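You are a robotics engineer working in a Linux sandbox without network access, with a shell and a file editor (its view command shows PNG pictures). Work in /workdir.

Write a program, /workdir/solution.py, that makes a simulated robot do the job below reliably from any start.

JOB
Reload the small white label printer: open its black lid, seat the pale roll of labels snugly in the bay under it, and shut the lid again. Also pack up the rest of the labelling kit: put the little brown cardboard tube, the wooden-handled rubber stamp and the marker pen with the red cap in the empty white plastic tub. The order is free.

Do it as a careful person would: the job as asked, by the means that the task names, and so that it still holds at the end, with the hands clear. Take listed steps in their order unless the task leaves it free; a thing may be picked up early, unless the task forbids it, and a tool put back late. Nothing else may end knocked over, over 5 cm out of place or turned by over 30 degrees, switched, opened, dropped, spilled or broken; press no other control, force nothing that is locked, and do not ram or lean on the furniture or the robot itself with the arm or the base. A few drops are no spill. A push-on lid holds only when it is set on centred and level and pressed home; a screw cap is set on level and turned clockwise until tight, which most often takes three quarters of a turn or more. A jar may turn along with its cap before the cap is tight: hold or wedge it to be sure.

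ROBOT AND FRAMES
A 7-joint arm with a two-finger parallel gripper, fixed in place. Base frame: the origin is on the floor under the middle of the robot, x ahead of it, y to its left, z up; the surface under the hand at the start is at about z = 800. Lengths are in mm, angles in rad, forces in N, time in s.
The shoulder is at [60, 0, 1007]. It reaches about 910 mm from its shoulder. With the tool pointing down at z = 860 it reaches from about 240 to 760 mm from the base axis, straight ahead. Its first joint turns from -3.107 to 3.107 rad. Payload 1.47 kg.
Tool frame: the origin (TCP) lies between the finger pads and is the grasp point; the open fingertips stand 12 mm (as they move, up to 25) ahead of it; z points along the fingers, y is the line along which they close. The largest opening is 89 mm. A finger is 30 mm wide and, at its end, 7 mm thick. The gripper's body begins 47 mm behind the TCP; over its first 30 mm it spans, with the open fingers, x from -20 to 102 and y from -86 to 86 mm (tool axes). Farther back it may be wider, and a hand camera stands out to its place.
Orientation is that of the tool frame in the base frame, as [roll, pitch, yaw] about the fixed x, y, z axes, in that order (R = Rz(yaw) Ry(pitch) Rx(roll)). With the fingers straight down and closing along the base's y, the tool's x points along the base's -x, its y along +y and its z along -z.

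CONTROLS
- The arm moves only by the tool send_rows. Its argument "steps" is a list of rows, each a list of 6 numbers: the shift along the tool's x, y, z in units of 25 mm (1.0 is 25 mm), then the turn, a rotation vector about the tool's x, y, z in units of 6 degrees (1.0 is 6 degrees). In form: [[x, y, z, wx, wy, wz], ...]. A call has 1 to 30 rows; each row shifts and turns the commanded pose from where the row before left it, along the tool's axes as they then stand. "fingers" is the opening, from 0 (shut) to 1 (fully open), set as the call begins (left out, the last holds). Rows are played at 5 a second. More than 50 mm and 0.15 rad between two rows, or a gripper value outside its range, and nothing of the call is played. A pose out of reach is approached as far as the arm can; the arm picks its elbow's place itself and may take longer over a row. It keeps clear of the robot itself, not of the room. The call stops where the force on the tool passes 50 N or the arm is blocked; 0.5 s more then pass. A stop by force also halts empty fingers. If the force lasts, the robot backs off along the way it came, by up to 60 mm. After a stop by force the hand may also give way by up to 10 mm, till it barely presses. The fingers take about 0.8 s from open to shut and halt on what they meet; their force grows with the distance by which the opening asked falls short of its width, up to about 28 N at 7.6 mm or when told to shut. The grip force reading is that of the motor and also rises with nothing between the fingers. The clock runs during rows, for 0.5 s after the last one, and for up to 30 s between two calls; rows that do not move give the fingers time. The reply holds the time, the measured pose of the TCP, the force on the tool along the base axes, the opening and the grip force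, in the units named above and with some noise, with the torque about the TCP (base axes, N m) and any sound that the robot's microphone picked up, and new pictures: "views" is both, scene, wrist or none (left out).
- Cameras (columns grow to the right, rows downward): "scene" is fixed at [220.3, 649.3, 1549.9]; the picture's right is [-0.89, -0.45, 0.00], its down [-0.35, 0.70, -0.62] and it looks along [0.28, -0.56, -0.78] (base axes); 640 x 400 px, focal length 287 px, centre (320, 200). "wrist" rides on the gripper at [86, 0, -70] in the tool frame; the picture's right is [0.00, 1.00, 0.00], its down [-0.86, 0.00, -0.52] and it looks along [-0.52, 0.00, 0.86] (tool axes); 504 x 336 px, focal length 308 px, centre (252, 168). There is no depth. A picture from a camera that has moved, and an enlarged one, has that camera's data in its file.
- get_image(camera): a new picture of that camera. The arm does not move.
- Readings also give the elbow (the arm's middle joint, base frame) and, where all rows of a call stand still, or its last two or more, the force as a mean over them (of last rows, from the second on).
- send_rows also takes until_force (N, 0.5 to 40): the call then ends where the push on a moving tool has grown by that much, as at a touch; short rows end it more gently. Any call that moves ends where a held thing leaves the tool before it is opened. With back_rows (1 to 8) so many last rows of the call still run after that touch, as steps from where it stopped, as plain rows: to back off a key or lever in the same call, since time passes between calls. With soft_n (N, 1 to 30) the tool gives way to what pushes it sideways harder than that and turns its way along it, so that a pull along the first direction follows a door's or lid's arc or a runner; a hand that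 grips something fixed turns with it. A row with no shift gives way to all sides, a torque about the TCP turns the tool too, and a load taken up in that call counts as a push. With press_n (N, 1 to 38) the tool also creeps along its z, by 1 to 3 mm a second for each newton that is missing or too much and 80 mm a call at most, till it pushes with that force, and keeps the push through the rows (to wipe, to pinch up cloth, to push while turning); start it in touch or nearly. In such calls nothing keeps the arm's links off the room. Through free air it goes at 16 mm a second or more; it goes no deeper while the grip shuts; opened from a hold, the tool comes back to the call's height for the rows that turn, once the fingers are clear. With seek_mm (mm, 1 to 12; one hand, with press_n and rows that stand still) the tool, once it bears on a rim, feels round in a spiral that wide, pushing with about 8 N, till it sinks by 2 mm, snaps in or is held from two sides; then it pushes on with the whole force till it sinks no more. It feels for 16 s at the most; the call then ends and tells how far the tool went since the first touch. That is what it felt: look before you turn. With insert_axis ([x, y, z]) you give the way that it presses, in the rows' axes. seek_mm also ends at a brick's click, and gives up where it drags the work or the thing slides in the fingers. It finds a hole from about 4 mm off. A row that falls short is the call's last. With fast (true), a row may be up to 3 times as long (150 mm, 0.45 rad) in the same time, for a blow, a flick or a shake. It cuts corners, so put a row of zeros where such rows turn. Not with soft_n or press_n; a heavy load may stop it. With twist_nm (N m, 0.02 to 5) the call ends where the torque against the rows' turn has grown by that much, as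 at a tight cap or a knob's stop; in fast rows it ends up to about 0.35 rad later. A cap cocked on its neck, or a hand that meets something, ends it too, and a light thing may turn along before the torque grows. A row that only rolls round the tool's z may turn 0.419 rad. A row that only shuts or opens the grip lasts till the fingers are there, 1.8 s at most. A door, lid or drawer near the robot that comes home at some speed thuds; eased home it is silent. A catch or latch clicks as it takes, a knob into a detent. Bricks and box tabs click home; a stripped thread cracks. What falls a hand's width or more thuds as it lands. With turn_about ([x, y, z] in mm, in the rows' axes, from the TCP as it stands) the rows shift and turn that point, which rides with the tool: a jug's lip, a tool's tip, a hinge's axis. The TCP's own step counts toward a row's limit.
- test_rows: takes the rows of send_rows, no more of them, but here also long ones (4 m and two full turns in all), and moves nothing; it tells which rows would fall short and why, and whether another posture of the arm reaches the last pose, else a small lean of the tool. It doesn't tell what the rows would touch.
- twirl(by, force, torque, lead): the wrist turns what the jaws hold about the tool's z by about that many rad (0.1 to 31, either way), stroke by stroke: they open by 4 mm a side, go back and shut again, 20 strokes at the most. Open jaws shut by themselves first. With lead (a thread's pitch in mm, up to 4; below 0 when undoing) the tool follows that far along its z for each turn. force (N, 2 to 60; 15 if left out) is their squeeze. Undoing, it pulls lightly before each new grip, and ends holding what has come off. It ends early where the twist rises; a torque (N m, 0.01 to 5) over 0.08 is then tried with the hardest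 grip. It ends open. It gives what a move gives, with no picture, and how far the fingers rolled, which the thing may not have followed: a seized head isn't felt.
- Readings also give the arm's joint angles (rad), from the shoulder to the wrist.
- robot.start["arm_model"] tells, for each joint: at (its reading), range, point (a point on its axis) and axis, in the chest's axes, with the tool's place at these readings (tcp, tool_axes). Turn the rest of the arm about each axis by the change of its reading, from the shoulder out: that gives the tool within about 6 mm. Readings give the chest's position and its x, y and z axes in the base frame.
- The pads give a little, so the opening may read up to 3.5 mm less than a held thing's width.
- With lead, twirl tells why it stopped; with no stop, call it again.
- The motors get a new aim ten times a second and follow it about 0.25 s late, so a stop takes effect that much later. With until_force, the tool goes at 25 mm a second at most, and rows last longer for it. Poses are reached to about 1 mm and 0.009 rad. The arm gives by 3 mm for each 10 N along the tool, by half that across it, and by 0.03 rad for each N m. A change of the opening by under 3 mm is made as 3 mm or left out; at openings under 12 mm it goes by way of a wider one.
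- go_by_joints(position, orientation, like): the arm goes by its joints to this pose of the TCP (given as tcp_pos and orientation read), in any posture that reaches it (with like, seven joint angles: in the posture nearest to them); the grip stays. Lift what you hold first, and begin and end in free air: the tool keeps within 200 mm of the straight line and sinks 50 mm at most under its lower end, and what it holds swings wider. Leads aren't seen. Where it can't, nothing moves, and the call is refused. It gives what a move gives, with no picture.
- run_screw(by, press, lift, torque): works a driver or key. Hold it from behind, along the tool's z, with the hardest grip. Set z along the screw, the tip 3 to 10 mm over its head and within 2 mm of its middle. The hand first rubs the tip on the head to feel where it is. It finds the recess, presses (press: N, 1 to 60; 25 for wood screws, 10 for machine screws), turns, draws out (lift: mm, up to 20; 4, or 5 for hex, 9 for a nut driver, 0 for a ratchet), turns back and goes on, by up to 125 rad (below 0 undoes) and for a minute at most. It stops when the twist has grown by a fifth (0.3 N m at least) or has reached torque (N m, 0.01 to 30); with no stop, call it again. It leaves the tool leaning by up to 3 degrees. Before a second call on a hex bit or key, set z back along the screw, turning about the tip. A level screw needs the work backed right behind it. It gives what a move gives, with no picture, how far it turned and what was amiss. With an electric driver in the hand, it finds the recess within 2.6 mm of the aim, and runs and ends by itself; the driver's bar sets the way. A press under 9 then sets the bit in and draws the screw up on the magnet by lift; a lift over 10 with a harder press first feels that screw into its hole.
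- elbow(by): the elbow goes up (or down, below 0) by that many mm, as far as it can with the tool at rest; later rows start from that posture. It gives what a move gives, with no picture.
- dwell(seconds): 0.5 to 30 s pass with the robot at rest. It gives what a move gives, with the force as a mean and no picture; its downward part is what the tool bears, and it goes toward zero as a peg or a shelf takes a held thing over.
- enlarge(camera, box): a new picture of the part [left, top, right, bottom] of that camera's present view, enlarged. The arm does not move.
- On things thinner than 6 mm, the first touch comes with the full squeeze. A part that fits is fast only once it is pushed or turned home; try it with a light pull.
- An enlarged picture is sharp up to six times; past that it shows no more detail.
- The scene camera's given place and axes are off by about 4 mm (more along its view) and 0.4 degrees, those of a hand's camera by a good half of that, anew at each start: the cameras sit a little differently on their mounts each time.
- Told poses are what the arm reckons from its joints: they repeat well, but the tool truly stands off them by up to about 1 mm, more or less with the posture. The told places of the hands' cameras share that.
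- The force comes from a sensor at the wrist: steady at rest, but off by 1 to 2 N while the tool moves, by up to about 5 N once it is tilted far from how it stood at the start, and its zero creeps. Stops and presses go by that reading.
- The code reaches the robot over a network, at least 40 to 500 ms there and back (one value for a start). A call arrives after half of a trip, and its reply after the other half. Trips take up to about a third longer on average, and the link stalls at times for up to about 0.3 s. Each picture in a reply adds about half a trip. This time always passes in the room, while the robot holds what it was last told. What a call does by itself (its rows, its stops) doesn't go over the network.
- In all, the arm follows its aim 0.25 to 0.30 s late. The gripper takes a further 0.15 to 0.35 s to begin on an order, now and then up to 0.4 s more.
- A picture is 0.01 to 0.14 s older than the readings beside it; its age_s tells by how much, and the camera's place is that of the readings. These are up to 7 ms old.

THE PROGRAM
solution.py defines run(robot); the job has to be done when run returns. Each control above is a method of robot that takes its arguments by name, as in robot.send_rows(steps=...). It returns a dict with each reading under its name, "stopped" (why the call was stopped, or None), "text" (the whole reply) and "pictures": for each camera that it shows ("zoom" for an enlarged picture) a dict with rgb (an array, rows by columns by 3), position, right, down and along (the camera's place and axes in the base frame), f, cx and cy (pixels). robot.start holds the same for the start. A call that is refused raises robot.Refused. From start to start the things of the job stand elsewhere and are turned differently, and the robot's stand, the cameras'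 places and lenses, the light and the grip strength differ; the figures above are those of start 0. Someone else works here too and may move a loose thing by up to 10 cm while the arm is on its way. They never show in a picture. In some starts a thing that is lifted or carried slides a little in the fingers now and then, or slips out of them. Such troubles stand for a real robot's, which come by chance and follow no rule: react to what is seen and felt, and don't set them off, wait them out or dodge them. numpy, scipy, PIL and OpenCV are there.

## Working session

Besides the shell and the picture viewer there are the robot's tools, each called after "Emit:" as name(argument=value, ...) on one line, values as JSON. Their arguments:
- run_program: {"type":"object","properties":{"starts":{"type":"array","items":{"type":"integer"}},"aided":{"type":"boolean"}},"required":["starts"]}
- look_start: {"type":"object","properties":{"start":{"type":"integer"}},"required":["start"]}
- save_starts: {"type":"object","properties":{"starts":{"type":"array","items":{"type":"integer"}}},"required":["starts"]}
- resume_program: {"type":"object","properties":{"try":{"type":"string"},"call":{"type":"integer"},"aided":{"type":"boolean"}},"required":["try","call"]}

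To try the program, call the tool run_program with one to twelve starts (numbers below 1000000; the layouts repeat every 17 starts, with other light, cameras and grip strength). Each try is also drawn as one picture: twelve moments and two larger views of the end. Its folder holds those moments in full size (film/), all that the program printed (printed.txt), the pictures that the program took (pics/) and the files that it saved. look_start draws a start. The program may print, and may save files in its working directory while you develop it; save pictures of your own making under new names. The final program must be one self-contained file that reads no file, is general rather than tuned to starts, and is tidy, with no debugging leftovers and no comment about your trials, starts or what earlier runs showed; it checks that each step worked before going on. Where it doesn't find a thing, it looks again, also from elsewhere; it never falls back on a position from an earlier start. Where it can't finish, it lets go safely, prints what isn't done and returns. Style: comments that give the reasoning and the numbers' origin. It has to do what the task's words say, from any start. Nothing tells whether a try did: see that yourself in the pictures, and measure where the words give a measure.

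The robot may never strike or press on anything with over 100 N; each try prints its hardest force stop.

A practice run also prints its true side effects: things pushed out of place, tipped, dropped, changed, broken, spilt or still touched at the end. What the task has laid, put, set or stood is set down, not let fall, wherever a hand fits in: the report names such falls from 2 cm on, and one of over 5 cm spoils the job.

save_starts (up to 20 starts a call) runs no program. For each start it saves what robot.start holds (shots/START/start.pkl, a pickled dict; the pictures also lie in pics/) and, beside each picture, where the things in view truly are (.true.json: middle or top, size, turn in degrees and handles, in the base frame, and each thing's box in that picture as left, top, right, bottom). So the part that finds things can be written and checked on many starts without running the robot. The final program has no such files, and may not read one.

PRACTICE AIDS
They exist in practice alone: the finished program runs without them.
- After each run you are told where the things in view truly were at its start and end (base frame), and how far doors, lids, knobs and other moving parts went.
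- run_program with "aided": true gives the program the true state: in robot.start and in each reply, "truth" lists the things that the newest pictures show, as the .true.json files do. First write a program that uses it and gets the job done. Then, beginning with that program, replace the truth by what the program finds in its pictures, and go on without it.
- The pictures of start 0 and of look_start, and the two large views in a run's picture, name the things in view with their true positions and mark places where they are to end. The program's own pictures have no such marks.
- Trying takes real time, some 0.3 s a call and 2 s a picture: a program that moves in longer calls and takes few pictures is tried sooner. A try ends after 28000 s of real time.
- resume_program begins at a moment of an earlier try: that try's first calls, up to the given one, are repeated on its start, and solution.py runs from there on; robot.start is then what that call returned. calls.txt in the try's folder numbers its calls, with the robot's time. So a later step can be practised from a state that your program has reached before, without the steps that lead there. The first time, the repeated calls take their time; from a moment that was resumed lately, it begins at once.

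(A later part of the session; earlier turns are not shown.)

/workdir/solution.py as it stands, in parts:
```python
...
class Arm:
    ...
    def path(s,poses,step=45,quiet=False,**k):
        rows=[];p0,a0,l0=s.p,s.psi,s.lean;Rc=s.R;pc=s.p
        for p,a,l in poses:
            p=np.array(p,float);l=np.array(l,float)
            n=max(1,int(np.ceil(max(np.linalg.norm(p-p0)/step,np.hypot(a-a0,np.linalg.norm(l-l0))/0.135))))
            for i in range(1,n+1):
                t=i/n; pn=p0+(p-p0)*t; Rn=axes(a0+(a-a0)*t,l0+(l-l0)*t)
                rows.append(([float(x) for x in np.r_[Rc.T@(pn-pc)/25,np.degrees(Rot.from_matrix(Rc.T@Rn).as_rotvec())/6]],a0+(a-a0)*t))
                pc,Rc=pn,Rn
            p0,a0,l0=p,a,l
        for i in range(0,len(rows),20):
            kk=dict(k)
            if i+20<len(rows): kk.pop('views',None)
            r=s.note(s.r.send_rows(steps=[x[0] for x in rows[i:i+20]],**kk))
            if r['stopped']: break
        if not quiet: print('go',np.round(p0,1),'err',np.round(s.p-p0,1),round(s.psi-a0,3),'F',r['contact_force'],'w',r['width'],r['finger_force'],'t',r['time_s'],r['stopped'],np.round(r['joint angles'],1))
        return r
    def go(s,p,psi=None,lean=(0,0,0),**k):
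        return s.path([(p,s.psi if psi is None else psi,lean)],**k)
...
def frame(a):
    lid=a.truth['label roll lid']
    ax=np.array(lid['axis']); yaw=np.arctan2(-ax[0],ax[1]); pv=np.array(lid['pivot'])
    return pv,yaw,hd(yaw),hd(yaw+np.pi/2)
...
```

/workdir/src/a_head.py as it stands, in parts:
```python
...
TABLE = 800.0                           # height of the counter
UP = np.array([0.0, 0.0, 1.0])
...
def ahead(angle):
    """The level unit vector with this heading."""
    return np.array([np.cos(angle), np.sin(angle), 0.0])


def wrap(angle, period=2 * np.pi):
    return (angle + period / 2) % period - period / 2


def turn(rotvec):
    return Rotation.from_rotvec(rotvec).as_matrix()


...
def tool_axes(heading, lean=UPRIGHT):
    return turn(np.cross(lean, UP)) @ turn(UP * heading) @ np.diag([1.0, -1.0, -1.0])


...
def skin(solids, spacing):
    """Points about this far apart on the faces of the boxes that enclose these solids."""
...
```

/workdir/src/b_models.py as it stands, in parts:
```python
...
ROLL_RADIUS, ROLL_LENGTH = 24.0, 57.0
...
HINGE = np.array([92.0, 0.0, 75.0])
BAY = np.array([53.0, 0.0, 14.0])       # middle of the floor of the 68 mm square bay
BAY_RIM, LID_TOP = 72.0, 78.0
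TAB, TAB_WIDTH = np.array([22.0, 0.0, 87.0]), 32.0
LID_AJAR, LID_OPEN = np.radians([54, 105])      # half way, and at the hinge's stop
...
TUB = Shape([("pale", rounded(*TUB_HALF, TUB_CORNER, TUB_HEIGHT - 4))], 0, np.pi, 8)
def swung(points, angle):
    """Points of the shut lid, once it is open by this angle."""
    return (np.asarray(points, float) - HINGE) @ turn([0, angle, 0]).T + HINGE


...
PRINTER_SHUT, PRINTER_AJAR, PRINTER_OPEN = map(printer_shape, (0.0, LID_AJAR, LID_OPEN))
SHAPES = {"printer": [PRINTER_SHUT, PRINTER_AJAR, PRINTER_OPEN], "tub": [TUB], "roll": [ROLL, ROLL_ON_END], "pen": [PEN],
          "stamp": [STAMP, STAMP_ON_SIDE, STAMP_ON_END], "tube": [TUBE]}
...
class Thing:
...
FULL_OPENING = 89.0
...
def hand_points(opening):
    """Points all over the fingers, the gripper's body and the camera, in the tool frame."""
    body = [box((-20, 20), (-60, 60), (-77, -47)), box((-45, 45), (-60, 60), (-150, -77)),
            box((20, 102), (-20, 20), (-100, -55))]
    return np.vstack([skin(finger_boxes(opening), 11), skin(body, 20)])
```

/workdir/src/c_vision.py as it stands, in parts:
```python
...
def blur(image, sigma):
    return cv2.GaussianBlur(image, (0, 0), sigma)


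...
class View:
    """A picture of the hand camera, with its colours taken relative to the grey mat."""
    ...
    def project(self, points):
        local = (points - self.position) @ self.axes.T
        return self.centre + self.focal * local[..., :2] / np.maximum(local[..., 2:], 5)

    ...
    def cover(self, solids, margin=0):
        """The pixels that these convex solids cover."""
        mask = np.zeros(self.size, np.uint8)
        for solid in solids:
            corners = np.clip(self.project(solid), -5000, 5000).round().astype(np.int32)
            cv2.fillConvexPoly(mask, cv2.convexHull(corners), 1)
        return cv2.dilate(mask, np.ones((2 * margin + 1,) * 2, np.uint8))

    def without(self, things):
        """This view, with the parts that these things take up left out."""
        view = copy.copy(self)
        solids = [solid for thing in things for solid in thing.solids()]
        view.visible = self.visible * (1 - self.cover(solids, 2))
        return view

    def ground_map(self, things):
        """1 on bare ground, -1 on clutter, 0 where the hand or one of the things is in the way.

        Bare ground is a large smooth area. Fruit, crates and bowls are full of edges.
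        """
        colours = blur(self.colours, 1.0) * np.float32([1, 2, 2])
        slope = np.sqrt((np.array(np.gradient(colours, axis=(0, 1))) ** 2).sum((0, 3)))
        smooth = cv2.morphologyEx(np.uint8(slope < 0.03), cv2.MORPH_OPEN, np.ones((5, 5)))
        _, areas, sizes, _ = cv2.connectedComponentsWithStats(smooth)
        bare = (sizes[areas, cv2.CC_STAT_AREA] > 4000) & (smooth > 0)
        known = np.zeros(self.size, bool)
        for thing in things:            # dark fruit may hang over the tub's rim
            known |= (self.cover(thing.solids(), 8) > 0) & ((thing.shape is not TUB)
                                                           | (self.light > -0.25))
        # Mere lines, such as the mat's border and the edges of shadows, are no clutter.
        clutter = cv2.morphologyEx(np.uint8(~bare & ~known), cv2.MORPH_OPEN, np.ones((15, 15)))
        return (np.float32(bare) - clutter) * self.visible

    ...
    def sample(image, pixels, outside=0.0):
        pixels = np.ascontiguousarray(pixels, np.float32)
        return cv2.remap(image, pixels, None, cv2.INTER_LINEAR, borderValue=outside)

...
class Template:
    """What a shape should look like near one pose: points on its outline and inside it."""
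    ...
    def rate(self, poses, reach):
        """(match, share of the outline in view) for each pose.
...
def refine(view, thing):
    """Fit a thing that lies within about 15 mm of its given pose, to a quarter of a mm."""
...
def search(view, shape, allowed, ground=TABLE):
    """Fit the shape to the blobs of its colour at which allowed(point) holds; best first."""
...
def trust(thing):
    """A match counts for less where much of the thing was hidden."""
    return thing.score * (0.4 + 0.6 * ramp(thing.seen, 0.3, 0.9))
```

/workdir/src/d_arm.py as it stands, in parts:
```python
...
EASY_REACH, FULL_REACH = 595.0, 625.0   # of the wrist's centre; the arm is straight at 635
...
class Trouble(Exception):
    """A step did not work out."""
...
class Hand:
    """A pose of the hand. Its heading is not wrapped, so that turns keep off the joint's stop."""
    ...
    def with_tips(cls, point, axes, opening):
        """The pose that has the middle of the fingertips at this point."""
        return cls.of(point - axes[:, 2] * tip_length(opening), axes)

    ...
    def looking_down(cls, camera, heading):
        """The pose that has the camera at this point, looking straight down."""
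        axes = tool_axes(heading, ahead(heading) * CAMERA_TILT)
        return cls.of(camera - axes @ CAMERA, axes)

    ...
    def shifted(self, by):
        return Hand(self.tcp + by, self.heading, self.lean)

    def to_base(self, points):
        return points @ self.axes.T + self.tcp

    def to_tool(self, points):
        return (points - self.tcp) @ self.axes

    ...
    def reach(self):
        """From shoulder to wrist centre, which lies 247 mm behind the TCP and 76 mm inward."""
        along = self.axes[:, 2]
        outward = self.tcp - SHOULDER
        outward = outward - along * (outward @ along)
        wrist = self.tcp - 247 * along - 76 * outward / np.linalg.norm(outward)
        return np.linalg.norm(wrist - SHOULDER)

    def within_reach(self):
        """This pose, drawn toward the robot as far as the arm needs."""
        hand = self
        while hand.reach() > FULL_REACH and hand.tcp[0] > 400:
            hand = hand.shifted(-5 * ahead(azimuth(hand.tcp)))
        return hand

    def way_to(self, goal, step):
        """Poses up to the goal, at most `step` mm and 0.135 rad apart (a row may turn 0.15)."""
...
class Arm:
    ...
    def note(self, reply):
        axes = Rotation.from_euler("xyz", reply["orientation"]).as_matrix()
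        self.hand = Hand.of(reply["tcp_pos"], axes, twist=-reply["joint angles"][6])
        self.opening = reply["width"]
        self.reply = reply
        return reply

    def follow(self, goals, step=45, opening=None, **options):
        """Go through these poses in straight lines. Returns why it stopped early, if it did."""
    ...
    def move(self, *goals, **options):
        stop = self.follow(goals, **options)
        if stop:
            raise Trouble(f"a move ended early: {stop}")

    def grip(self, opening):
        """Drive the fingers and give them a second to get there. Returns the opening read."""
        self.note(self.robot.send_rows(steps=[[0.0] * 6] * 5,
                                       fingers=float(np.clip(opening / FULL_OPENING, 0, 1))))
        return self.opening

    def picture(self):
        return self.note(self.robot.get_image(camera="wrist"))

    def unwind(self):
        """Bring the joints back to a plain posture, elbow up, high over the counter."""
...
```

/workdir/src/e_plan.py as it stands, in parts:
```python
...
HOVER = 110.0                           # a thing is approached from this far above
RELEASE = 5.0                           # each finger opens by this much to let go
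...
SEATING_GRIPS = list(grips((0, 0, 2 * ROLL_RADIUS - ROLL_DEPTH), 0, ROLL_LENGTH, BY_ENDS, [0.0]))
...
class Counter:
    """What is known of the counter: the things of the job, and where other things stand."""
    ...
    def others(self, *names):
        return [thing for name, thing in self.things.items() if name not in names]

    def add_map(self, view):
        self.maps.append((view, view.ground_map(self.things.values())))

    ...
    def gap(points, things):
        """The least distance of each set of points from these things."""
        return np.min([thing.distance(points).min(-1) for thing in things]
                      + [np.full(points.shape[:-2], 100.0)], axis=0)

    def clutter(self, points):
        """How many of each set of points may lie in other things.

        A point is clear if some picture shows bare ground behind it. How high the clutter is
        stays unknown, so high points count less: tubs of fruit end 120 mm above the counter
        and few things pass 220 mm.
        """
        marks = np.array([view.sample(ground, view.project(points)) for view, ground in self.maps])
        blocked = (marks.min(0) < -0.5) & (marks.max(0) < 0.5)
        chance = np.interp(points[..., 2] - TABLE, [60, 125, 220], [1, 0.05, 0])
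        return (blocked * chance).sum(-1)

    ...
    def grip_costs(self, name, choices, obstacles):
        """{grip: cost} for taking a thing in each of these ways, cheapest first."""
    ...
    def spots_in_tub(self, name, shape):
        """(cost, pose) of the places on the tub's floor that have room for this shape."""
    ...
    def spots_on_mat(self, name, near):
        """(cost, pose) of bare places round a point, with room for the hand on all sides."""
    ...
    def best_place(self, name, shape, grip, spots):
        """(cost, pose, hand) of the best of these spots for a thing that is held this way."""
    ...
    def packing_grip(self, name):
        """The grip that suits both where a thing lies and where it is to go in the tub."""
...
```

View /workdir/tmp/a.png

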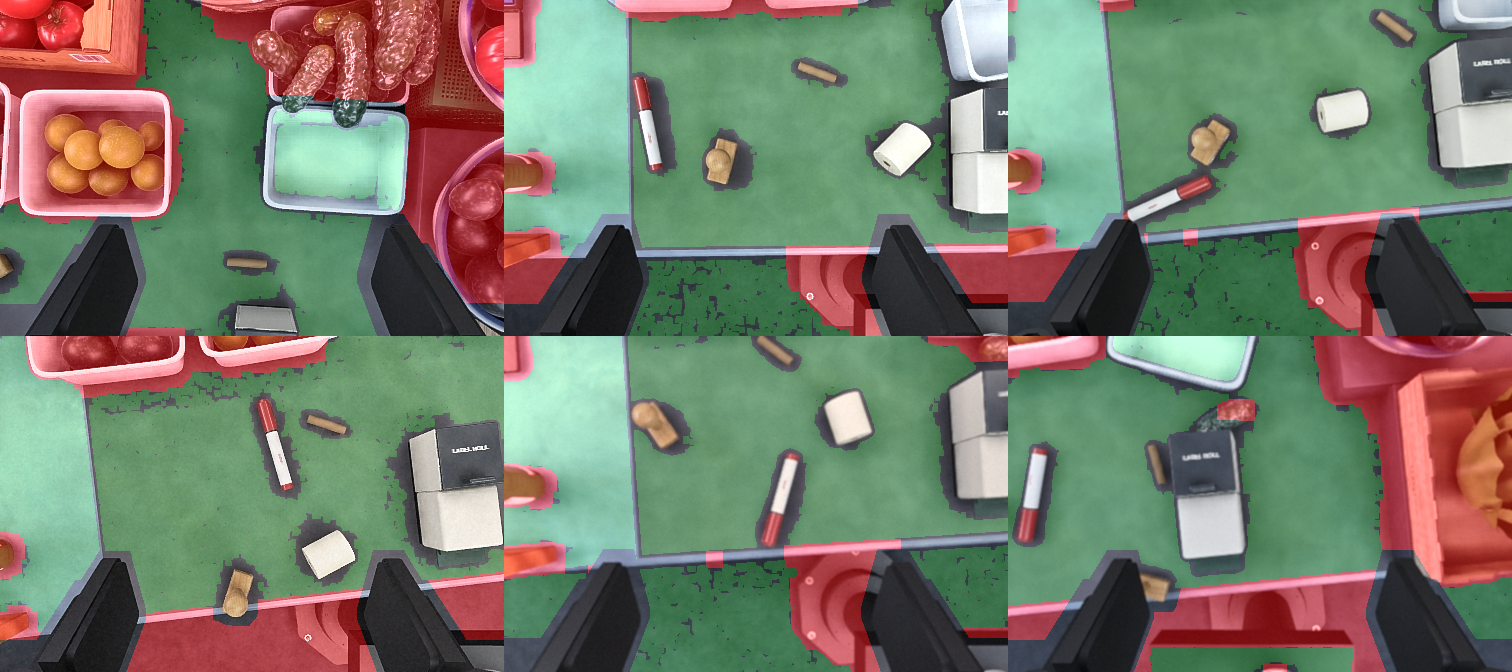

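```bash
cd /workdir && python - <<'E'
p='src/c_vision.py'; s=open(p).read()
s=s.replace('''            known |= (self.cover(thing.solids(), 8) > 0) & ((thing.shape is not TUB)
                                                           | (self.light > -0.25))
''','''            own = blur(self.light, 3) > 0.1 if thing.shape is TUB else True
            known |= (self.cover(thing.solids(), 8) > 0) & own
''')
open(p,'w').write(s)
p='src/e_plan.py'; s=open(p).read()
s=s.replace('''        and few things pass 220 mm.
''','''        and few things pass 220 mm. What shows nearer than x = 340 is the robot's own foot.
''').replace("(marks.max(0) < 0.5)\n","(marks.max(0) < 0.5) & (points[..., 0] > 340)\n")
open(p,'w').write(s)
E
cat > src/f_job.py <<'E'
# --------------------------------------------------------------------------------------- job

KIT = ("pen", "tube", "stamp")          # the long pen needs the empty tub, the tall stamp is last
SURE, LIKELY = 0.75, 0.55               # matches that find a thing, and that confirm one
# Camera places (x, y, heading), 460 mm over the counter, where one picture spans 750 x 500 mm.
OVERVIEW = 460.0
SURVEY = [(400, 220, 0), (400, 440, 0), (650, 330, 0), (680, -20, 0), (400, 0, 0)]
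WIDER_SURVEY = [(420, -200, -1.5), (420, 150, -1.5), (420, 300, 1.5), (560, 560, 0.7),
                (740, 150, 0), (620, -250, -0.4)]
ATTEMPTS = 10


@dataclass(eq=False)
class Load:
    """What the hand holds."""
    name: str
    shape: Shape
    grip: Grip
    solids: list                        # in the tool frame


class Job:
    def __init__(self, robot):
        self.arm, self.counter = Arm(robot), Counter()
        self.things = self.counter.things
        self.last_seen = {}             # where to look first for things that have gone astray
        self.mat, self.offset = None, np.zeros(2)
        self.load = None
        self.packed, self.seated = set(), False

    # Moving about

    def travel(self, goal, opening=None):
        """Go up, across and down again, on the lowest level on which the way is clear."""
        points = hand_points(max(opening or 0, self.arm.opening))
        if self.load:
            points = np.vstack([points, skin(self.load.solids, 12)])
        for level in TABLE + np.array([85, 110, 135, 175, 230]):
            ends = [hand.shifted(UP * max(level - hand.to_base(points)[:, 2].min(), 0))
                    for hand in (self.arm.hand, goal)]
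            ends = [hand.within_reach() for hand in ends]
            swept = np.array([hand.to_base(points) for hand in ends[0].way_to(ends[1], 20)])
            if self.counter.gap(swept, self.things.values()).min() > 15 and (
                    level > TABLE + 130 or self.counter.clutter(swept).max() < 1):
                break
        self.arm.move(*ends, goal, opening=opening)

    def back_off(self):
        """After trouble: take stock of the fingers, and go up out of the way."""
        self.feel_load()
        hand = self.arm.hand
        rise = TABLE + 170 - hand.tcp[2]
        if rise > 0:
            if not self.load and self.arm.reply["finger_force"] > 8:
                self.arm.grip(self.arm.opening + 2 * RELEASE)
            self.arm.follow([hand.shifted(UP * rise).within_reach()])
        if np.abs(self.arm.reply["joint angles"][4]) > 2.2:
            self.arm.unwind()

    # Looking

    def look(self):
        view = View(self.arm.picture(), self.mat, self.offset,
                    self.load.solids if self.load else ())
        if self.mat is None:
            self.mat = view.mat
        return view

    def look_from(self, x, y, heading, height=OVERVIEW):
        goal = Hand.looking_down(np.array([x, y, TABLE + height]), heading).within_reach()
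        self.travel(goal, None if self.load else FULL_OPENING)
        return self.look()

    def clear_view(self, view, name):
        """The view without the other things, so that none of them is taken for this one."""
        return view.without(self.counter.others(name, "tub"))

    def spot(self, view, name, near=None):
        """The best match for a thing in a view: anywhere, or within 200 mm of a point."""
        def allowed(point):
            return (150 < point[0] < 950 and -400 < point[1] < 750
                    and (near is None or np.linalg.norm(point[:2] - near[:2]) < 200))

        view, best = self.clear_view(view, name), None
        for shape in SHAPES[name]:
            for thing in search(view, shape, allowed)[:1]:
                if best is None or trust(thing) > trust(best):
                    best = thing
            if best and trust(best) > 0.85:
                break
        return best

    def recheck(self, view, name):
        """Fit a known thing to a new view. It is forgotten if it should show there, but doesn't."""
        old = self.things[name]
        clear = self.clear_view(view, name)
        if Template(clear, old.shape, old.pose).rate(old.pose[None], 1.5)[1][0] < 0.4:
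            return
        shapes = SHAPES[name] if name == "printer" else [old.shape]
        new = max((refine(clear, Thing(shape, old.pose)) for shape in shapes), key=trust)
        if new.score < SURE:
            other = self.spot(view, name, old.pose)
            if other and trust(other) > SURE:
                new = other
        self.report(name, new)
        if new.score > LIKELY:
            self.things[name] = new
        else:
            self.last_seen[name] = self.things.pop(name).pose

    def report(self, name, new):
        pass

    def survey(self):
        """Look over the whole counter: find the things and map the clutter."""
        views = [self.look_from(*place) for place in SURVEY]
        for name in SHAPES:
            best = None
            for view in views:
                thing = self.spot(view, name)
                if thing and (best is None or trust(thing) > trust(best)):
                    best = thing
                if best and trust(best) > 0.9:
                    break
            if best:
                self.report(name, best)
            if best and trust(best) > SURE:
                self.things[name] = best
        for view in views:
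            self.counter.add_map(view)

    def find(self, name):
        """The thing as last fitted. If it has gone astray, look for it, from more and more places."""
        places = SURVEY + WIDER_SURVEY
        if name in self.last_seen:
            x, y = self.last_seen[name][:2]
            places = [(max(x + 30, 400), y, 0.0)] + sorted(
                places, key=lambda place: np.hypot(place[0] - x, place[1] - y))
        for place in places:
            if name in self.things:
                break
            thing = self.spot(self.look_from(*place), name)
            if thing:
                self.report(name, thing)
            if thing and trust(thing) > SURE:
                self.things[name] = thing
        if name not in self.things:
            raise Trouble(f"the {name} is nowhere to be seen")
        return self.things[name]

    def confirm(self, name, planned):
        """Look again, and give the thing's pose now. It has to be about where it was planned for."""
        view = self.look()
        for other in [name] + [other for other in self.things if other != name]:
            if other not in self.packed:
                self.recheck(view, other)
        now = self.things.get(name)
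        if (now is None or np.linalg.norm(now.pose[:3] - planned.pose[:3]) > 12
                or abs(wrap(now.pose[3] - planned.pose[3])) > 0.2):
            raise Trouble(f"the {name} is not where it was")
        if now.shape is not planned.shape:
            raise Trouble(f"the {name} does not look as it did")
        return now.pose

    def calibrate(self):
        """Measure how the camera sits on its mount.

        Seen from straight above with opposite headings, the printer seems displaced by the
        same amount in opposite directions.
        """
        printer = self.find("printer")
        fits = []
        for side in (1, -1):
            view = self.look_from(*printer.pose[:2], side * np.pi / 2, 300)
            self.recheck(view, "printer")
            fits.append(self.find("printer").pose)
        half = (fits[0] - fits[1]) / 2
        if np.linalg.norm(half[:3]) > 8 or abs(half[3]) > 0.04:
            raise Trouble("the printer has moved between two pictures")
        self.offset += view.axes[:2] @ half[:3]
        self.things["printer"].pose += half

    # Taking and setting down

    def feel_load(self):
        """Whether the fingers still have their load. The pads give by up to 3.5 mm."""
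        if self.load and abs(self.arm.opening - self.load.grip.width) > 4.5:
            self.last_seen[self.load.name] = self.arm.hand.tcp
            self.load = None
        return self.load is not None

    def take(self, name, grip):
        thing = self.things[name]
        self.travel(grip.hand(thing.pose).shifted(UP * HOVER), grip.opening())
        self.arm.move(grip.hand(self.confirm(name, thing)).shifted(UP * 40))
        pose = self.confirm(name, thing)
        hand = grip.hand(pose)
        self.arm.move(hand, until_force=5)
        if abs(self.arm.grip(grip.width - 8) - grip.width) > 4.5:
            self.arm.grip(grip.opening())
            self.last_seen[name] = self.things.pop(name).pose
            raise Trouble(f"the fingers missed the {name}")
        solids = [hand.to_tool(solid) for solid in self.things.pop(name).solids()]
        self.load = Load(name, thing.shape, grip, solids)
        self.arm.move(hand.shifted(UP * 80))
        if not self.feel_load():
            raise Trouble(f"the {name} stayed behind")

    def set_down(self, hand, early):
        """Lower the load till it touches, which may be `early` mm above this pose, and let go."""
        if not self.arm.follow([hand.shifted(UP * 12)], step=5, until_force=4):
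            self.arm.follow([hand.shifted(UP * -5)], step=2, until_force=3)
        name = self.load.name
        if not self.feel_load():
            raise Trouble(f"the {name} slipped out")
        print(name, "touch", round(self.arm.hand.tcp[2] - hand.tcp[2], 1), self.arm.reply["stopped"], self.arm.reply["contact_force"])
        if self.arm.hand.tcp[2] - hand.tcp[2] > early:
            raise Trouble(f"the {name} met something on its way down")
        self.arm.move(self.arm.hand.shifted(UP * 1))
        self.arm.grip(self.arm.opening + 2 * RELEASE)
        self.load = None
        self.arm.move(self.arm.hand.shifted(UP * HOVER).within_reach())

    def put_on_mat(self):
        load = self.load
        spots = self.counter.spots_on_mat(load.name, self.arm.hand.tcp)
        _, pose, hand = self.counter.best_place(load.name, load.shape, load.grip, spots)
        self.travel(hand.shifted(UP * 85))
        self.set_down(hand, 25)
        self.last_seen[load.name] = pose

    # The kit

    def pack(self, name):
        if not self.load:
            self.find("tub"), self.find(name)
            self.take(name, self.counter.packing_grip(name))
        load, tub = self.load, self.find("tub")
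        spots = self.counter.spots_in_tub(name, load.shape)
        _, pose, hand = self.counter.best_place(name, load.shape, load.grip, spots)
        self.travel(hand.shifted(UP * HOVER))
        shift = self.confirm("tub", tub)[:3] - tub.pose[:3]
        self.arm.move(hand.shifted(shift + UP * 65))
        self.set_down(hand.shifted(shift), 20)
        self.things[name] = Thing(load.shape, pose + np.append(shift, 0))
        self.packed.add(name)
        self.look()

    # The printer

    def open_lid(self):
        """Swing the lid half open by its tab, then push it on to its stop.

        The wrist cannot follow the whole swing, but friction holds the lid at any angle.
        """
        printer = self.find("printer")

        def on_tab(pose, lean, angle=0.0):
            axes = turn(UP * pose[3]) @ turn([0, angle, 0]) @ tool_axes(0.0, ahead(0) * lean)
            return Hand.with_tips(to_base(pose, swung(TAB - 2 * UP, angle)), axes, TAB_WIDTH)

        # Leaning outward at first keeps the wrist within reach at the end of the swing.
        lean = min(np.radians([18, 24, 30]), key=lambda lean: lean + max(
            on_tab(printer.pose, lean, LID_AJAR).reach() - EASY_REACH, 0))
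        self.travel(on_tab(printer.pose, lean).shifted(UP * HOVER), TAB_WIDTH + 20)
        self.arm.move(on_tab(self.confirm("printer", printer), lean).shifted(UP * 45))
        pose = self.confirm("printer", printer)
        self.arm.move(on_tab(pose, lean), until_force=5)
        if abs(self.arm.grip(0) - TAB_WIDTH) > 4.5:
            raise Trouble("the fingers missed the lid's tab")
        self.arm.move(*(on_tab(pose, lean, angle) for angle in np.linspace(0, LID_AJAR, 19)[1:]))
        self.arm.grip(TAB_WIDTH + 22)
        self.arm.move(self.arm.hand.shifted(-30 * self.arm.hand.axes[:, 2]))
        # The shut fingers push 55 mm above the hinge, till their front is 10 mm past it.
        self.arm.move(self.over(pose, 12, 175), opening=0)
        self.arm.move(self.over(pose, 12, 130))
        self.arm.move(self.over(pose, HINGE[0] - 5, 130), step=5)
        self.arm.move(self.over(pose, 50, 130))
        self.inspect_printer(PRINTER_OPEN, "the lid did not open")

    @staticmethod
    def over(pose, x, z, opening=0.0, lean=0.0):
        """The hand in line with the printer, its fingertips at (x, 0, z) in the printer's frame."""
        axes = tool_axes(pose[3], ahead(pose[3]) * lean)
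        return Hand.with_tips(to_base(pose, [x, 0, z]), axes, opening)

    def inspect_printer(self, shape, complaint):
        pose = self.things["printer"].pose
        self.recheck(self.look_from(*to_base(pose, [40, 0, 0])[:2], pose[3], 330), "printer")
        if self.find("printer").shape is not shape:
            raise Trouble(complaint)

    def seat_roll(self):
        if not self.load:
            self.find("roll")
            costs = self.counter.grip_costs("roll", SEATING_GRIPS, self.counter.others("roll"))
            self.take("roll", next(iter(costs)))
        printer = self.find("printer")

        def on_rim(pose):               # 3 mm toward the front keeps the camera off the lid
            return self.over(pose, BAY[0] - 3, BAY_RIM, ROLL_LENGTH)

        self.travel(on_rim(printer.pose).shifted(UP * 90 - 25 * ahead(printer.pose[3])))
        self.arm.move(on_rim(self.confirm("printer", printer)).shifted(UP * 55))
        pose = self.confirm("printer", printer)
        self.set_down(on_rim(pose), 5)
        self.look()
        # The shut fingers feel for the top of the roll, leaning so that the camera clears the lid.
        lean = np.radians(12)
        top = BAY[2] + 2 * ROLL_RADIUS
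        self.arm.move(self.over(pose, BAY[0], top + 40, lean=lean), opening=0)
        stop = self.arm.follow([self.over(pose, BAY[0], top - 10, lean=lean)], step=3, until_force=4)
        print("roll top", stop, self.arm.hand.tcp[2] - self.over(pose, BAY[0], top, lean=lean).tcp[2])
        self.arm.move(self.arm.hand.shifted(UP * HOVER))
        self.seated = True

    def shut_lid(self):
        """Wipe the lid shut with the near edge of the fingertips, the tab passing between them."""
        printer = self.find("printer")
        opening = TAB_WIDTH + 14

        def on_lid(pose, angle):        # that edge is 15 mm from the middle of the fingers
            x, _, z = swung([HINGE[0] - 60, 0, LID_TOP], angle)
            return self.over(pose, x + 15, z, opening)

        def behind(pose, height):       # the open lid's top edge leans 23 mm past the hinge
            return self.over(pose, HINGE[0] + 23 + 8 + 15, height, opening)

        self.travel(behind(printer.pose, 185), opening)
        pose = self.confirm("printer", printer)
        self.arm.move(behind(pose, 135), until_force=5)
        self.arm.move(*(on_lid(pose, angle) for angle in np.radians(np.arange(90, 9, -5))), step=6)
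        stop = self.arm.follow([on_lid(pose, 0).shifted(-8 * UP)], step=2, until_force=10)
        print("lid top", stop, self.arm.hand.tcp[2] - on_lid(pose, 0).tcp[2], self.arm.reply["contact_force"])
        self.arm.move(self.arm.hand.shifted(UP * 60))
        self.inspect_printer(PRINTER_SHUT, "the lid did not shut")

    def reload(self):
        if not self.seated:
            if self.find("printer").shape is PRINTER_AJAR:
                self.shut_lid()
            if self.find("printer").shape is PRINTER_SHUT:
                self.open_lid()
            self.seat_roll()
        self.shut_lid()

    def attempt(self, step, *arguments):
        """Try a step till it works. Every step begins from what is seen and held at the time."""
        for _ in range(ATTEMPTS):
            try:
                step(*arguments)
                return True
            except (Trouble, self.arm.robot.Refused) as trouble:
                print(f"{self.arm.reply['time_s']:.0f} s: {trouble}")
                self.back_off()
        return False


def run(robot):
    job = Job(robot)
    job.attempt(job.survey)
    job.attempt(job.calibrate)
    for name in KIT:
        job.attempt(job.pack, name)
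    job.attempt(job.reload)
E
cat > src/z_dev.py <<'E'


# ---- development hook
import pickle as _pk, time as _time
_NAME={'printer':'label printer','tub':'empty white tub','roll':'label roll','pen':'marker pen','stamp':'rubber stamp','tube':'spent roll core'}
_LOG=[]; _TRUTH={}; _F=None
def _log(*a): print(*a,file=_F); _F.flush()
_note=Arm.note
def _note2(self,reply):
    for t in reply.get('truth',[]) or []: _TRUTH[t['name']]=t
    r=_note(self,reply)
    _log(f"t{reply['time_s']:.1f} tcp{np.round(self.hand.tcp,1)} h{np.degrees(self.hand.heading):.0f} l{np.degrees(self.hand.lean[:2]).round()} F{reply['contact_force']} w{reply['width']} g{reply['finger_force']} q{np.round(reply['joint angles'],1)} {reply['stopped'] or ''}", *[l for l in reply['text'].splitlines() if 'sound' in l.lower() or 'heard' in l.lower()])
    return r
Arm.note=_note2
_look=Job.look
def _look2(self):
    v=_look(self)
    r=dict(self.arm.reply); r['pictures']={'wrist':r['pictures']['wrist']}
    _LOG.append(dict(reply=r,truth=dict(_TRUTH),mat=self.mat,offset=self.offset.copy(),held=self.load.solids if self.load else (),load=self.load and self.load.name,
        things={n:([i for i,s in enumerate(SHAPES[n]) if s is t.shape] or [0])[0:1]+list(t.pose) for n,t in self.things.items()}))
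    _log(f'LOOK {len(_LOG)-1} mat {v.mat.round(2)}', self.load and (self.load.name,_TRUTH.get(_NAME[self.load.name])) and 'in hand '+str(self.arm.hand.to_tool(np.array(_TRUTH[_NAME[self.load.name]]['centre'])).round(1)) or '')
    return v
Job.look=_look2
def _report(self,name,new):
    t=_TRUTH.get(_NAME[name]); e=''
    if t:
        e=f"err {new.pose[0]-t['centre'][0]:.1f} {new.pose[1]-t['centre'][1]:.1f} {np.degrees(wrap(new.pose[3]-np.radians(t['yaw']+(90 if name=='printer' else 0)),new.shape.period)):.1f}"
    _log(f"   FIT {name} {[i for i,s in enumerate(SHAPES[name]) if s is new.shape]} {new.score:.2f} seen {new.seen:.2f} {new.pose.round(1)} {e}")
Job.report=_report
_run=run
def run(robot):
    global _F
    _F=open('log.txt','w')
    try: _run(robot)
    finally:
        _pk.dump(_LOG,open('looks.pkl','wb'))
E
cat > build.sh <<'E'
#!/bin/bash
cd /workdir
cat src/a_head.py src/b_models.py src/c_vision.py src/d_arm.py src/e_plan.py src/f_job.py > solution.py
[ "$1" = dev ] && cat src/z_dev.py >> solution.py
python -c "import solution" && wc -l solution.py
E
chmod +x build.sh && ./build.sh dev
```

```text
1204 solution.py
```

Emit:
run_program(starts=[20], aided=true)

```text
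start 20: the program crashed; ended at 0 s after 0 calls; force stops 0; side effects: none; picture: runs/011_start20/film.png
truly, at the start (base frame, mm): label roll lid middle [471.0, -12.0, 876.0], turned to -0.0 degrees (shut 0.0, open 105.0); label roll middle [591.0, 214.0, 824.0], turned 123.0 degrees; spent roll core middle [483.0, 122.0, 806.0], turned -85.0 degrees; empty white tub middle [634.0, -68.0, 830.0], turned -16.0 degrees; rubber stamp middle [389.0, 329.0, 839.0], turned -112.0 degrees; marker pen middle [580.0, 337.0, 809.0], turned 17.0 degrees; label printer middle [422.0, -7.0, 836.0], turned -96.0 degrees; avocado middle [624.0, -262.0, 977.0], turned 74.0 degrees; avocado middle [583.0, -257.0, 942.0], turned -144.0 degrees; lime middle [717.0, 133.0, 829.0], turned 167.0 degrees; avocado middle [675.0, -227.0, 955.0], turned 85.0 degrees; lime middle [751.0, 159.0, 856.0], turned -175.0 degrees; lime middle [712.0, 192.0, 828.0], turned -148.0 degrees; avocado middle [636.0, -242.0, 921.0], turned 106.0 degrees
truly, at the end (base frame, mm): label roll lid middle [471.0, -12.0, 876.0], turned to -0.0 degrees (shut 0.0, open 105.0); label roll middle [591.0, 214.0, 824.0], turned 123.0 degrees; spent roll core middle [483.0, 122.0, 806.0], turned -85.0 degrees; empty white tub middle [634.0, -68.0, 830.0], turned -16.0 degrees; rubber stamp middle [389.0, 329.0, 839.0], turned -112.0 degrees; marker pen middle [580.0, 337.0, 809.0], turned 17.0 degrees; label printer middle [422.0, -7.0, 836.0], turned -96.0 degrees; avocado middle [624.0, -262.0, 977.0], turned 74.0 degrees; avocado middle [583.0, -257.0, 942.0], turned -144.0 degrees; lime middle [717.0, 133.0, 829.0], turned 167.0 degrees; avocado middle [675.0, -227.0, 955.0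], turned 85.0 degrees; lime middle [751.0, 159.0, 856.0], turned -175.0 degrees; lime middle [712.0, 192.0, 828.0], turned -148.0 degrees; avocado middle [636.0, -242.0, 921.0], turned 106.0 degrees
truly, parts that move: label roll lid turns from 0 (shut) to 105 (open) degrees: -0 at the start, -0 to -0 on the way, -0 at the end
Traceback (most recent call last):
  File "solution.py", line 1202, in run
    try: _run(robot)
         ~~~~^^^^^^^
  File "solution.py", line 1164, in run
    job.attempt(job.survey)
    ~~~~~~~~~~~^^^^^^^^^^^^
  File "solution.py", line 1154, in attempt
    step(*arguments)
    ~~~~^^^^^^^^^^^^
  File "solution.py", line 919, in survey
    views = [self.look_from(*place) for place in SURVEY]
             ~~~~~~~~~~~~~~^^^^^^^^
  File "solution.py", line 874, in look_from
    self.travel(goal, None if self.load else FULL_OPENING)
    ~~~~~~~~~~~^^^^^^^^^^^^^^^^^^^^^^^^^^^^^^^^^^^^^^^^^^^
  File "solution.py", line 847, in travel
    level > TABLE + 130 or self.counter.clutter(swept).max() < 1):
                           ~~~~~~~~~~~~~~~~~~~~^^^^^^^
  File "solution.py", line 717, in clutter
    blocked = (marks.min(0) < -0.5) & (marks.max(0) < 0.5) & (points[..., 0] > 340)
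               ~~~~~~~~~^^^
ValueError: zero-size array to reduction operation minimum which has no identity
```

```bash
cd /workdir && wc -l src/* && python - <<'E'
p='src/e_plan.py'; s=open(p).read()
s=s.replace('''        marks = np.array([view.sample(ground, view.project(points)) for view, ground in self.maps])
''','''        marks = np.array([view.sample(ground, view.project(points)) for view, ground in self.maps]
                         + [np.zeros(points.shape[:-1])])
''')
open(p,'w').write(s)
E
./build.sh dev
```

```text
  106 src/a_head.py
  129 src/b_models.py
  251 src/c_vision.py
  137 src/d_arm.py
  180 src/e_plan.py
  365 src/f_job.py
   36 src/z_dev.py
 1204 total
1205 solution.py
```

Emit:
run_program(starts=[20], aided=true)

```text
start 20: the program crashed; ended at 6 s after 2 calls; force stops 0; side effects: none; picture: runs/012_start20/film.png
truly, at the start (base frame, mm): label roll lid middle [471.0, -12.0, 876.0], turned to -0.0 degrees (shut 0.0, open 105.0); label roll middle [591.0, 214.0, 824.0], turned 123.0 degrees; spent roll core middle [483.0, 122.0, 806.0], turned -85.0 degrees; empty white tub middle [634.0, -68.0, 830.0], turned -16.0 degrees; rubber stamp middle [389.0, 329.0, 839.0], turned -112.0 degrees; marker pen middle [580.0, 337.0, 809.0], turned 17.0 degrees; label printer middle [422.0, -7.0, 836.0], turned -96.0 degrees; avocado middle [624.0, -262.0, 977.0], turned 74.0 degrees; avocado middle [583.0, -257.0, 942.0], turned -144.0 degrees; lime middle [717.0, 133.0, 829.0], turned 167.0 degrees; avocado middle [675.0, -227.0, 955.0], turned 85.0 degrees; lime middle [751.0, 159.0, 856.0], turned -175.0 degrees; lime middle [712.0, 192.0, 828.0], turned -148.0 degrees; avocado middle [636.0, -242.0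, 921.0], turned 106.0 degrees
truly, at the end (base frame, mm): label roll lid middle [471.0, -12.0, 876.0], turned to -0.0 degrees (shut 0.0, open 105.0); label roll middle [591.0, 214.0, 824.0], turned 123.0 degrees; spent roll core middle [483.0, 122.0, 806.0], turned -85.0 degrees; empty white tub middle [634.0, -68.0, 830.0], turned -16.0 degrees; rubber stamp middle [389.0, 329.0, 839.0], turned -112.0 degrees; marker pen middle [580.0, 337.0, 809.0], turned 17.0 degrees; label printer middle [422.0, -7.0, 836.0], turned -96.0 degrees
truly, parts that move: label roll lid turns from 0 (shut) to 105 (open) degrees: -0 at the start, -0 to -0 on the way, -0 at the end
Traceback (most recent call last):
  File "solution.py", line 1203, in run
    try: _run(robot)
         ~~~~^^^^^^^
  File "solution.py", line 1165, in run
    job.attempt(job.survey)
    ~~~~~~~~~~~^^^^^^^^^^^^
  File "solution.py", line 1155, in attempt
    step(*arguments)
    ~~~~^^^^^^^^^^^^
  File "solution.py", line 920, in survey
    views = [self.look_from(*place) for place in SURVEY]
             ~~~~~~~~~~~~~~^^^^^^^^
  File "solution.py", line 876, in look_from
    return self.look()
           ~~~~~~~~~^^
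  File "solution.py", line 1186, in _look2
    v=_look(self)
  File "solution.py", line 867, in look
    view = View(self.arm.picture(), self.mat, self.offset,
                ~~~~~~~~~~~~~~~~^^
  File "solution.py", line 614, in picture
    return self.note(self.robot.get_image(camera="wrist"))
           ~~~~~~~~~^^^^^^^^^^^^^^^^^^^^^^^^^^^^^^^^^^^^^^
  File "solution.py", line 1180, in _note2
    r=_note(self,reply)
  File "solution.py", line 575, in note
    axes = Rotation.from_euler("xyz", reply["orientation"]).as_matrix()
                                      ~~~~~^^^^^^^^^^^^^^^
KeyError: 'orientation'
```

```bash
cd /workdir && python - <<'E'
p='src/d_arm.py'; s=open(p).read()
s=s.replace('''        return self.note(self.robot.get_image(camera="wrist"))
''','''        """A picture of the hand camera. The still row lets the arm settle for it."""
        return self.note(self.robot.send_rows(steps=[[0.0] * 6], views="wrist"))
''')
open(p,'w').write(s)
E
./build.sh dev
```

```text
1206 solution.py
```

Emit:
run_program(starts=[20], aided=true)

```text
start 20: the program ran to its end; ended at 796 s after 322 calls; force stops 0; side effects: label roll was dropped, not set down; picture: runs/013_start20/film.png
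truly, at the start (base frame, mm): label roll lid middle [471.0, -12.0, 876.0], turned to -0.0 degrees (shut 0.0, open 105.0); label roll middle [591.0, 214.0, 824.0], turned 123.0 degrees; spent roll core middle [483.0, 122.0, 806.0], turned -85.0 degrees; empty white tub middle [634.0, -68.0, 830.0], turned -16.0 degrees; rubber stamp middle [389.0, 329.0, 839.0], turned -112.0 degrees; marker pen middle [580.0, 337.0, 809.0], turned 17.0 degrees; label printer middle [422.0, -7.0, 836.0], turned -96.0 degrees; avocado middle [624.0, -262.0, 977.0], turned 74.0 degrees; avocado middle [583.0, -257.0, 942.0], turned -144.0 degrees; lime middle [717.0, 133.0, 829.0], turned 167.0 degrees; avocado middle [675.0, -227.0, 955.0], turned 85.0 degrees; lime middle [751.0, 159.0, 856.0], turned -175.0 degrees; lime middle [712.0, 192.0, 828.0], turned -148.0 degrees; avocado middle [636.0, -242.0, 921.0], turned 106.0 degrees
truly, at the end (base frame, mm): label roll lid middle [471.0, -12.0, 876.0], turned to -0.0 degrees (shut 0.0, open 105.0); label roll middle [639.0, -44.0, 828.0], turned 66.0 degrees; spent roll core middle [684.0, -65.0, 810.0], turned -9.0 degrees; empty white tub middle [633.0, -59.0, 830.0], turned -20.0 degrees; rubber stamp middle [500.0, 72.0, 816.0], turned 174.0 degrees; marker pen middle [619.0, -86.0, 812.0], turned -19.0 degrees; label printer middle [422.0, -7.0, 836.0], turned -97.0 degrees; avocado middle [583.0, -257.0, 942.0], turned -144.0 degrees; lime middle [717.0, 133.0, 829.0], turned 167.0 degrees; avocado middle [546.0, -302.0, 953.0], turned 115.0 degrees; dark cucumber middle [689.0, -193.0, 817.0], turned 28.0 degrees; lime middle [751.0, 159.0, 856.0], turned -175.0 degrees; dark cucumber middle [821.0, -133.0, 897.0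], turned 176.0 degrees; avocado middle [604.0, -323.0, 955.0], turned 95.0 degrees; deep enamel bowl middle [631.0, -309.0, 898.0], turned 84.0 degrees; lime middle [712.0, 192.0, 828.0], turned -148.0 degrees
truly, parts that move: label roll lid turns from 0 (shut) to 105 (open) degrees: -0 at the start, -0 to -0 on the way, -0 at the end; water mister trigger turns from 0 (shut) to 20 (open) degrees: -0 at the start, -0 to -0 on the way, -0 at the end
pen touch -5.3 None [-0.2, -0.4, 0.1]
85 s: the tube is not where it was
tube touch -3.5 stopped in row 8: the force on the tool changed by as much as was asked; the commanded pose now lies on the row's line, as far along as the tool got [0.0, -0.4, 0.7]
136 s: a move ended early: stopped in row 9: the held thing left the tool; the commanded pose is now the measured one
199 s: the stamp is nowhere to be seen
263 s: the stamp is nowhere to be seen
328 s: the stamp is nowhere to be seen
394 s: the stamp is nowhere to be seen
460 s: the stamp is nowhere to be seen
526 s: the stamp is nowhere to be seen
592 s: the stamp is nowhere to be seen
656 s: the stamp is nowhere to be seen
723 s: the stamp is nowhere to be seen
744 s: the printer does not look as it did
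750 s: a move ended early: stopped in row 1: the force on the tool changed by as much as was asked; the commanded pose now lies on the row's line, as far along as the tool got
756 s: the printer does not look as it did
761 s: the printer does not look as it did
768 s: a move ended early: stopped in row 1: the force on the tool changed by as much as was asked; the commanded pose now lies on the row's line, as far along as the tool got
774 s: the printer does not look as it did
779 s: the printer does not look as it did
786 s: a move ended early: stopped in row 1: the force on the tool changed by as much as was asked; the commanded pose now lies on the row's line, as far along as the tool got
792 s: the printer does not look as it did
796 s: a move ended early: stopped in row 6: the held thing left the tool; the commanded pose is now the measured one
```

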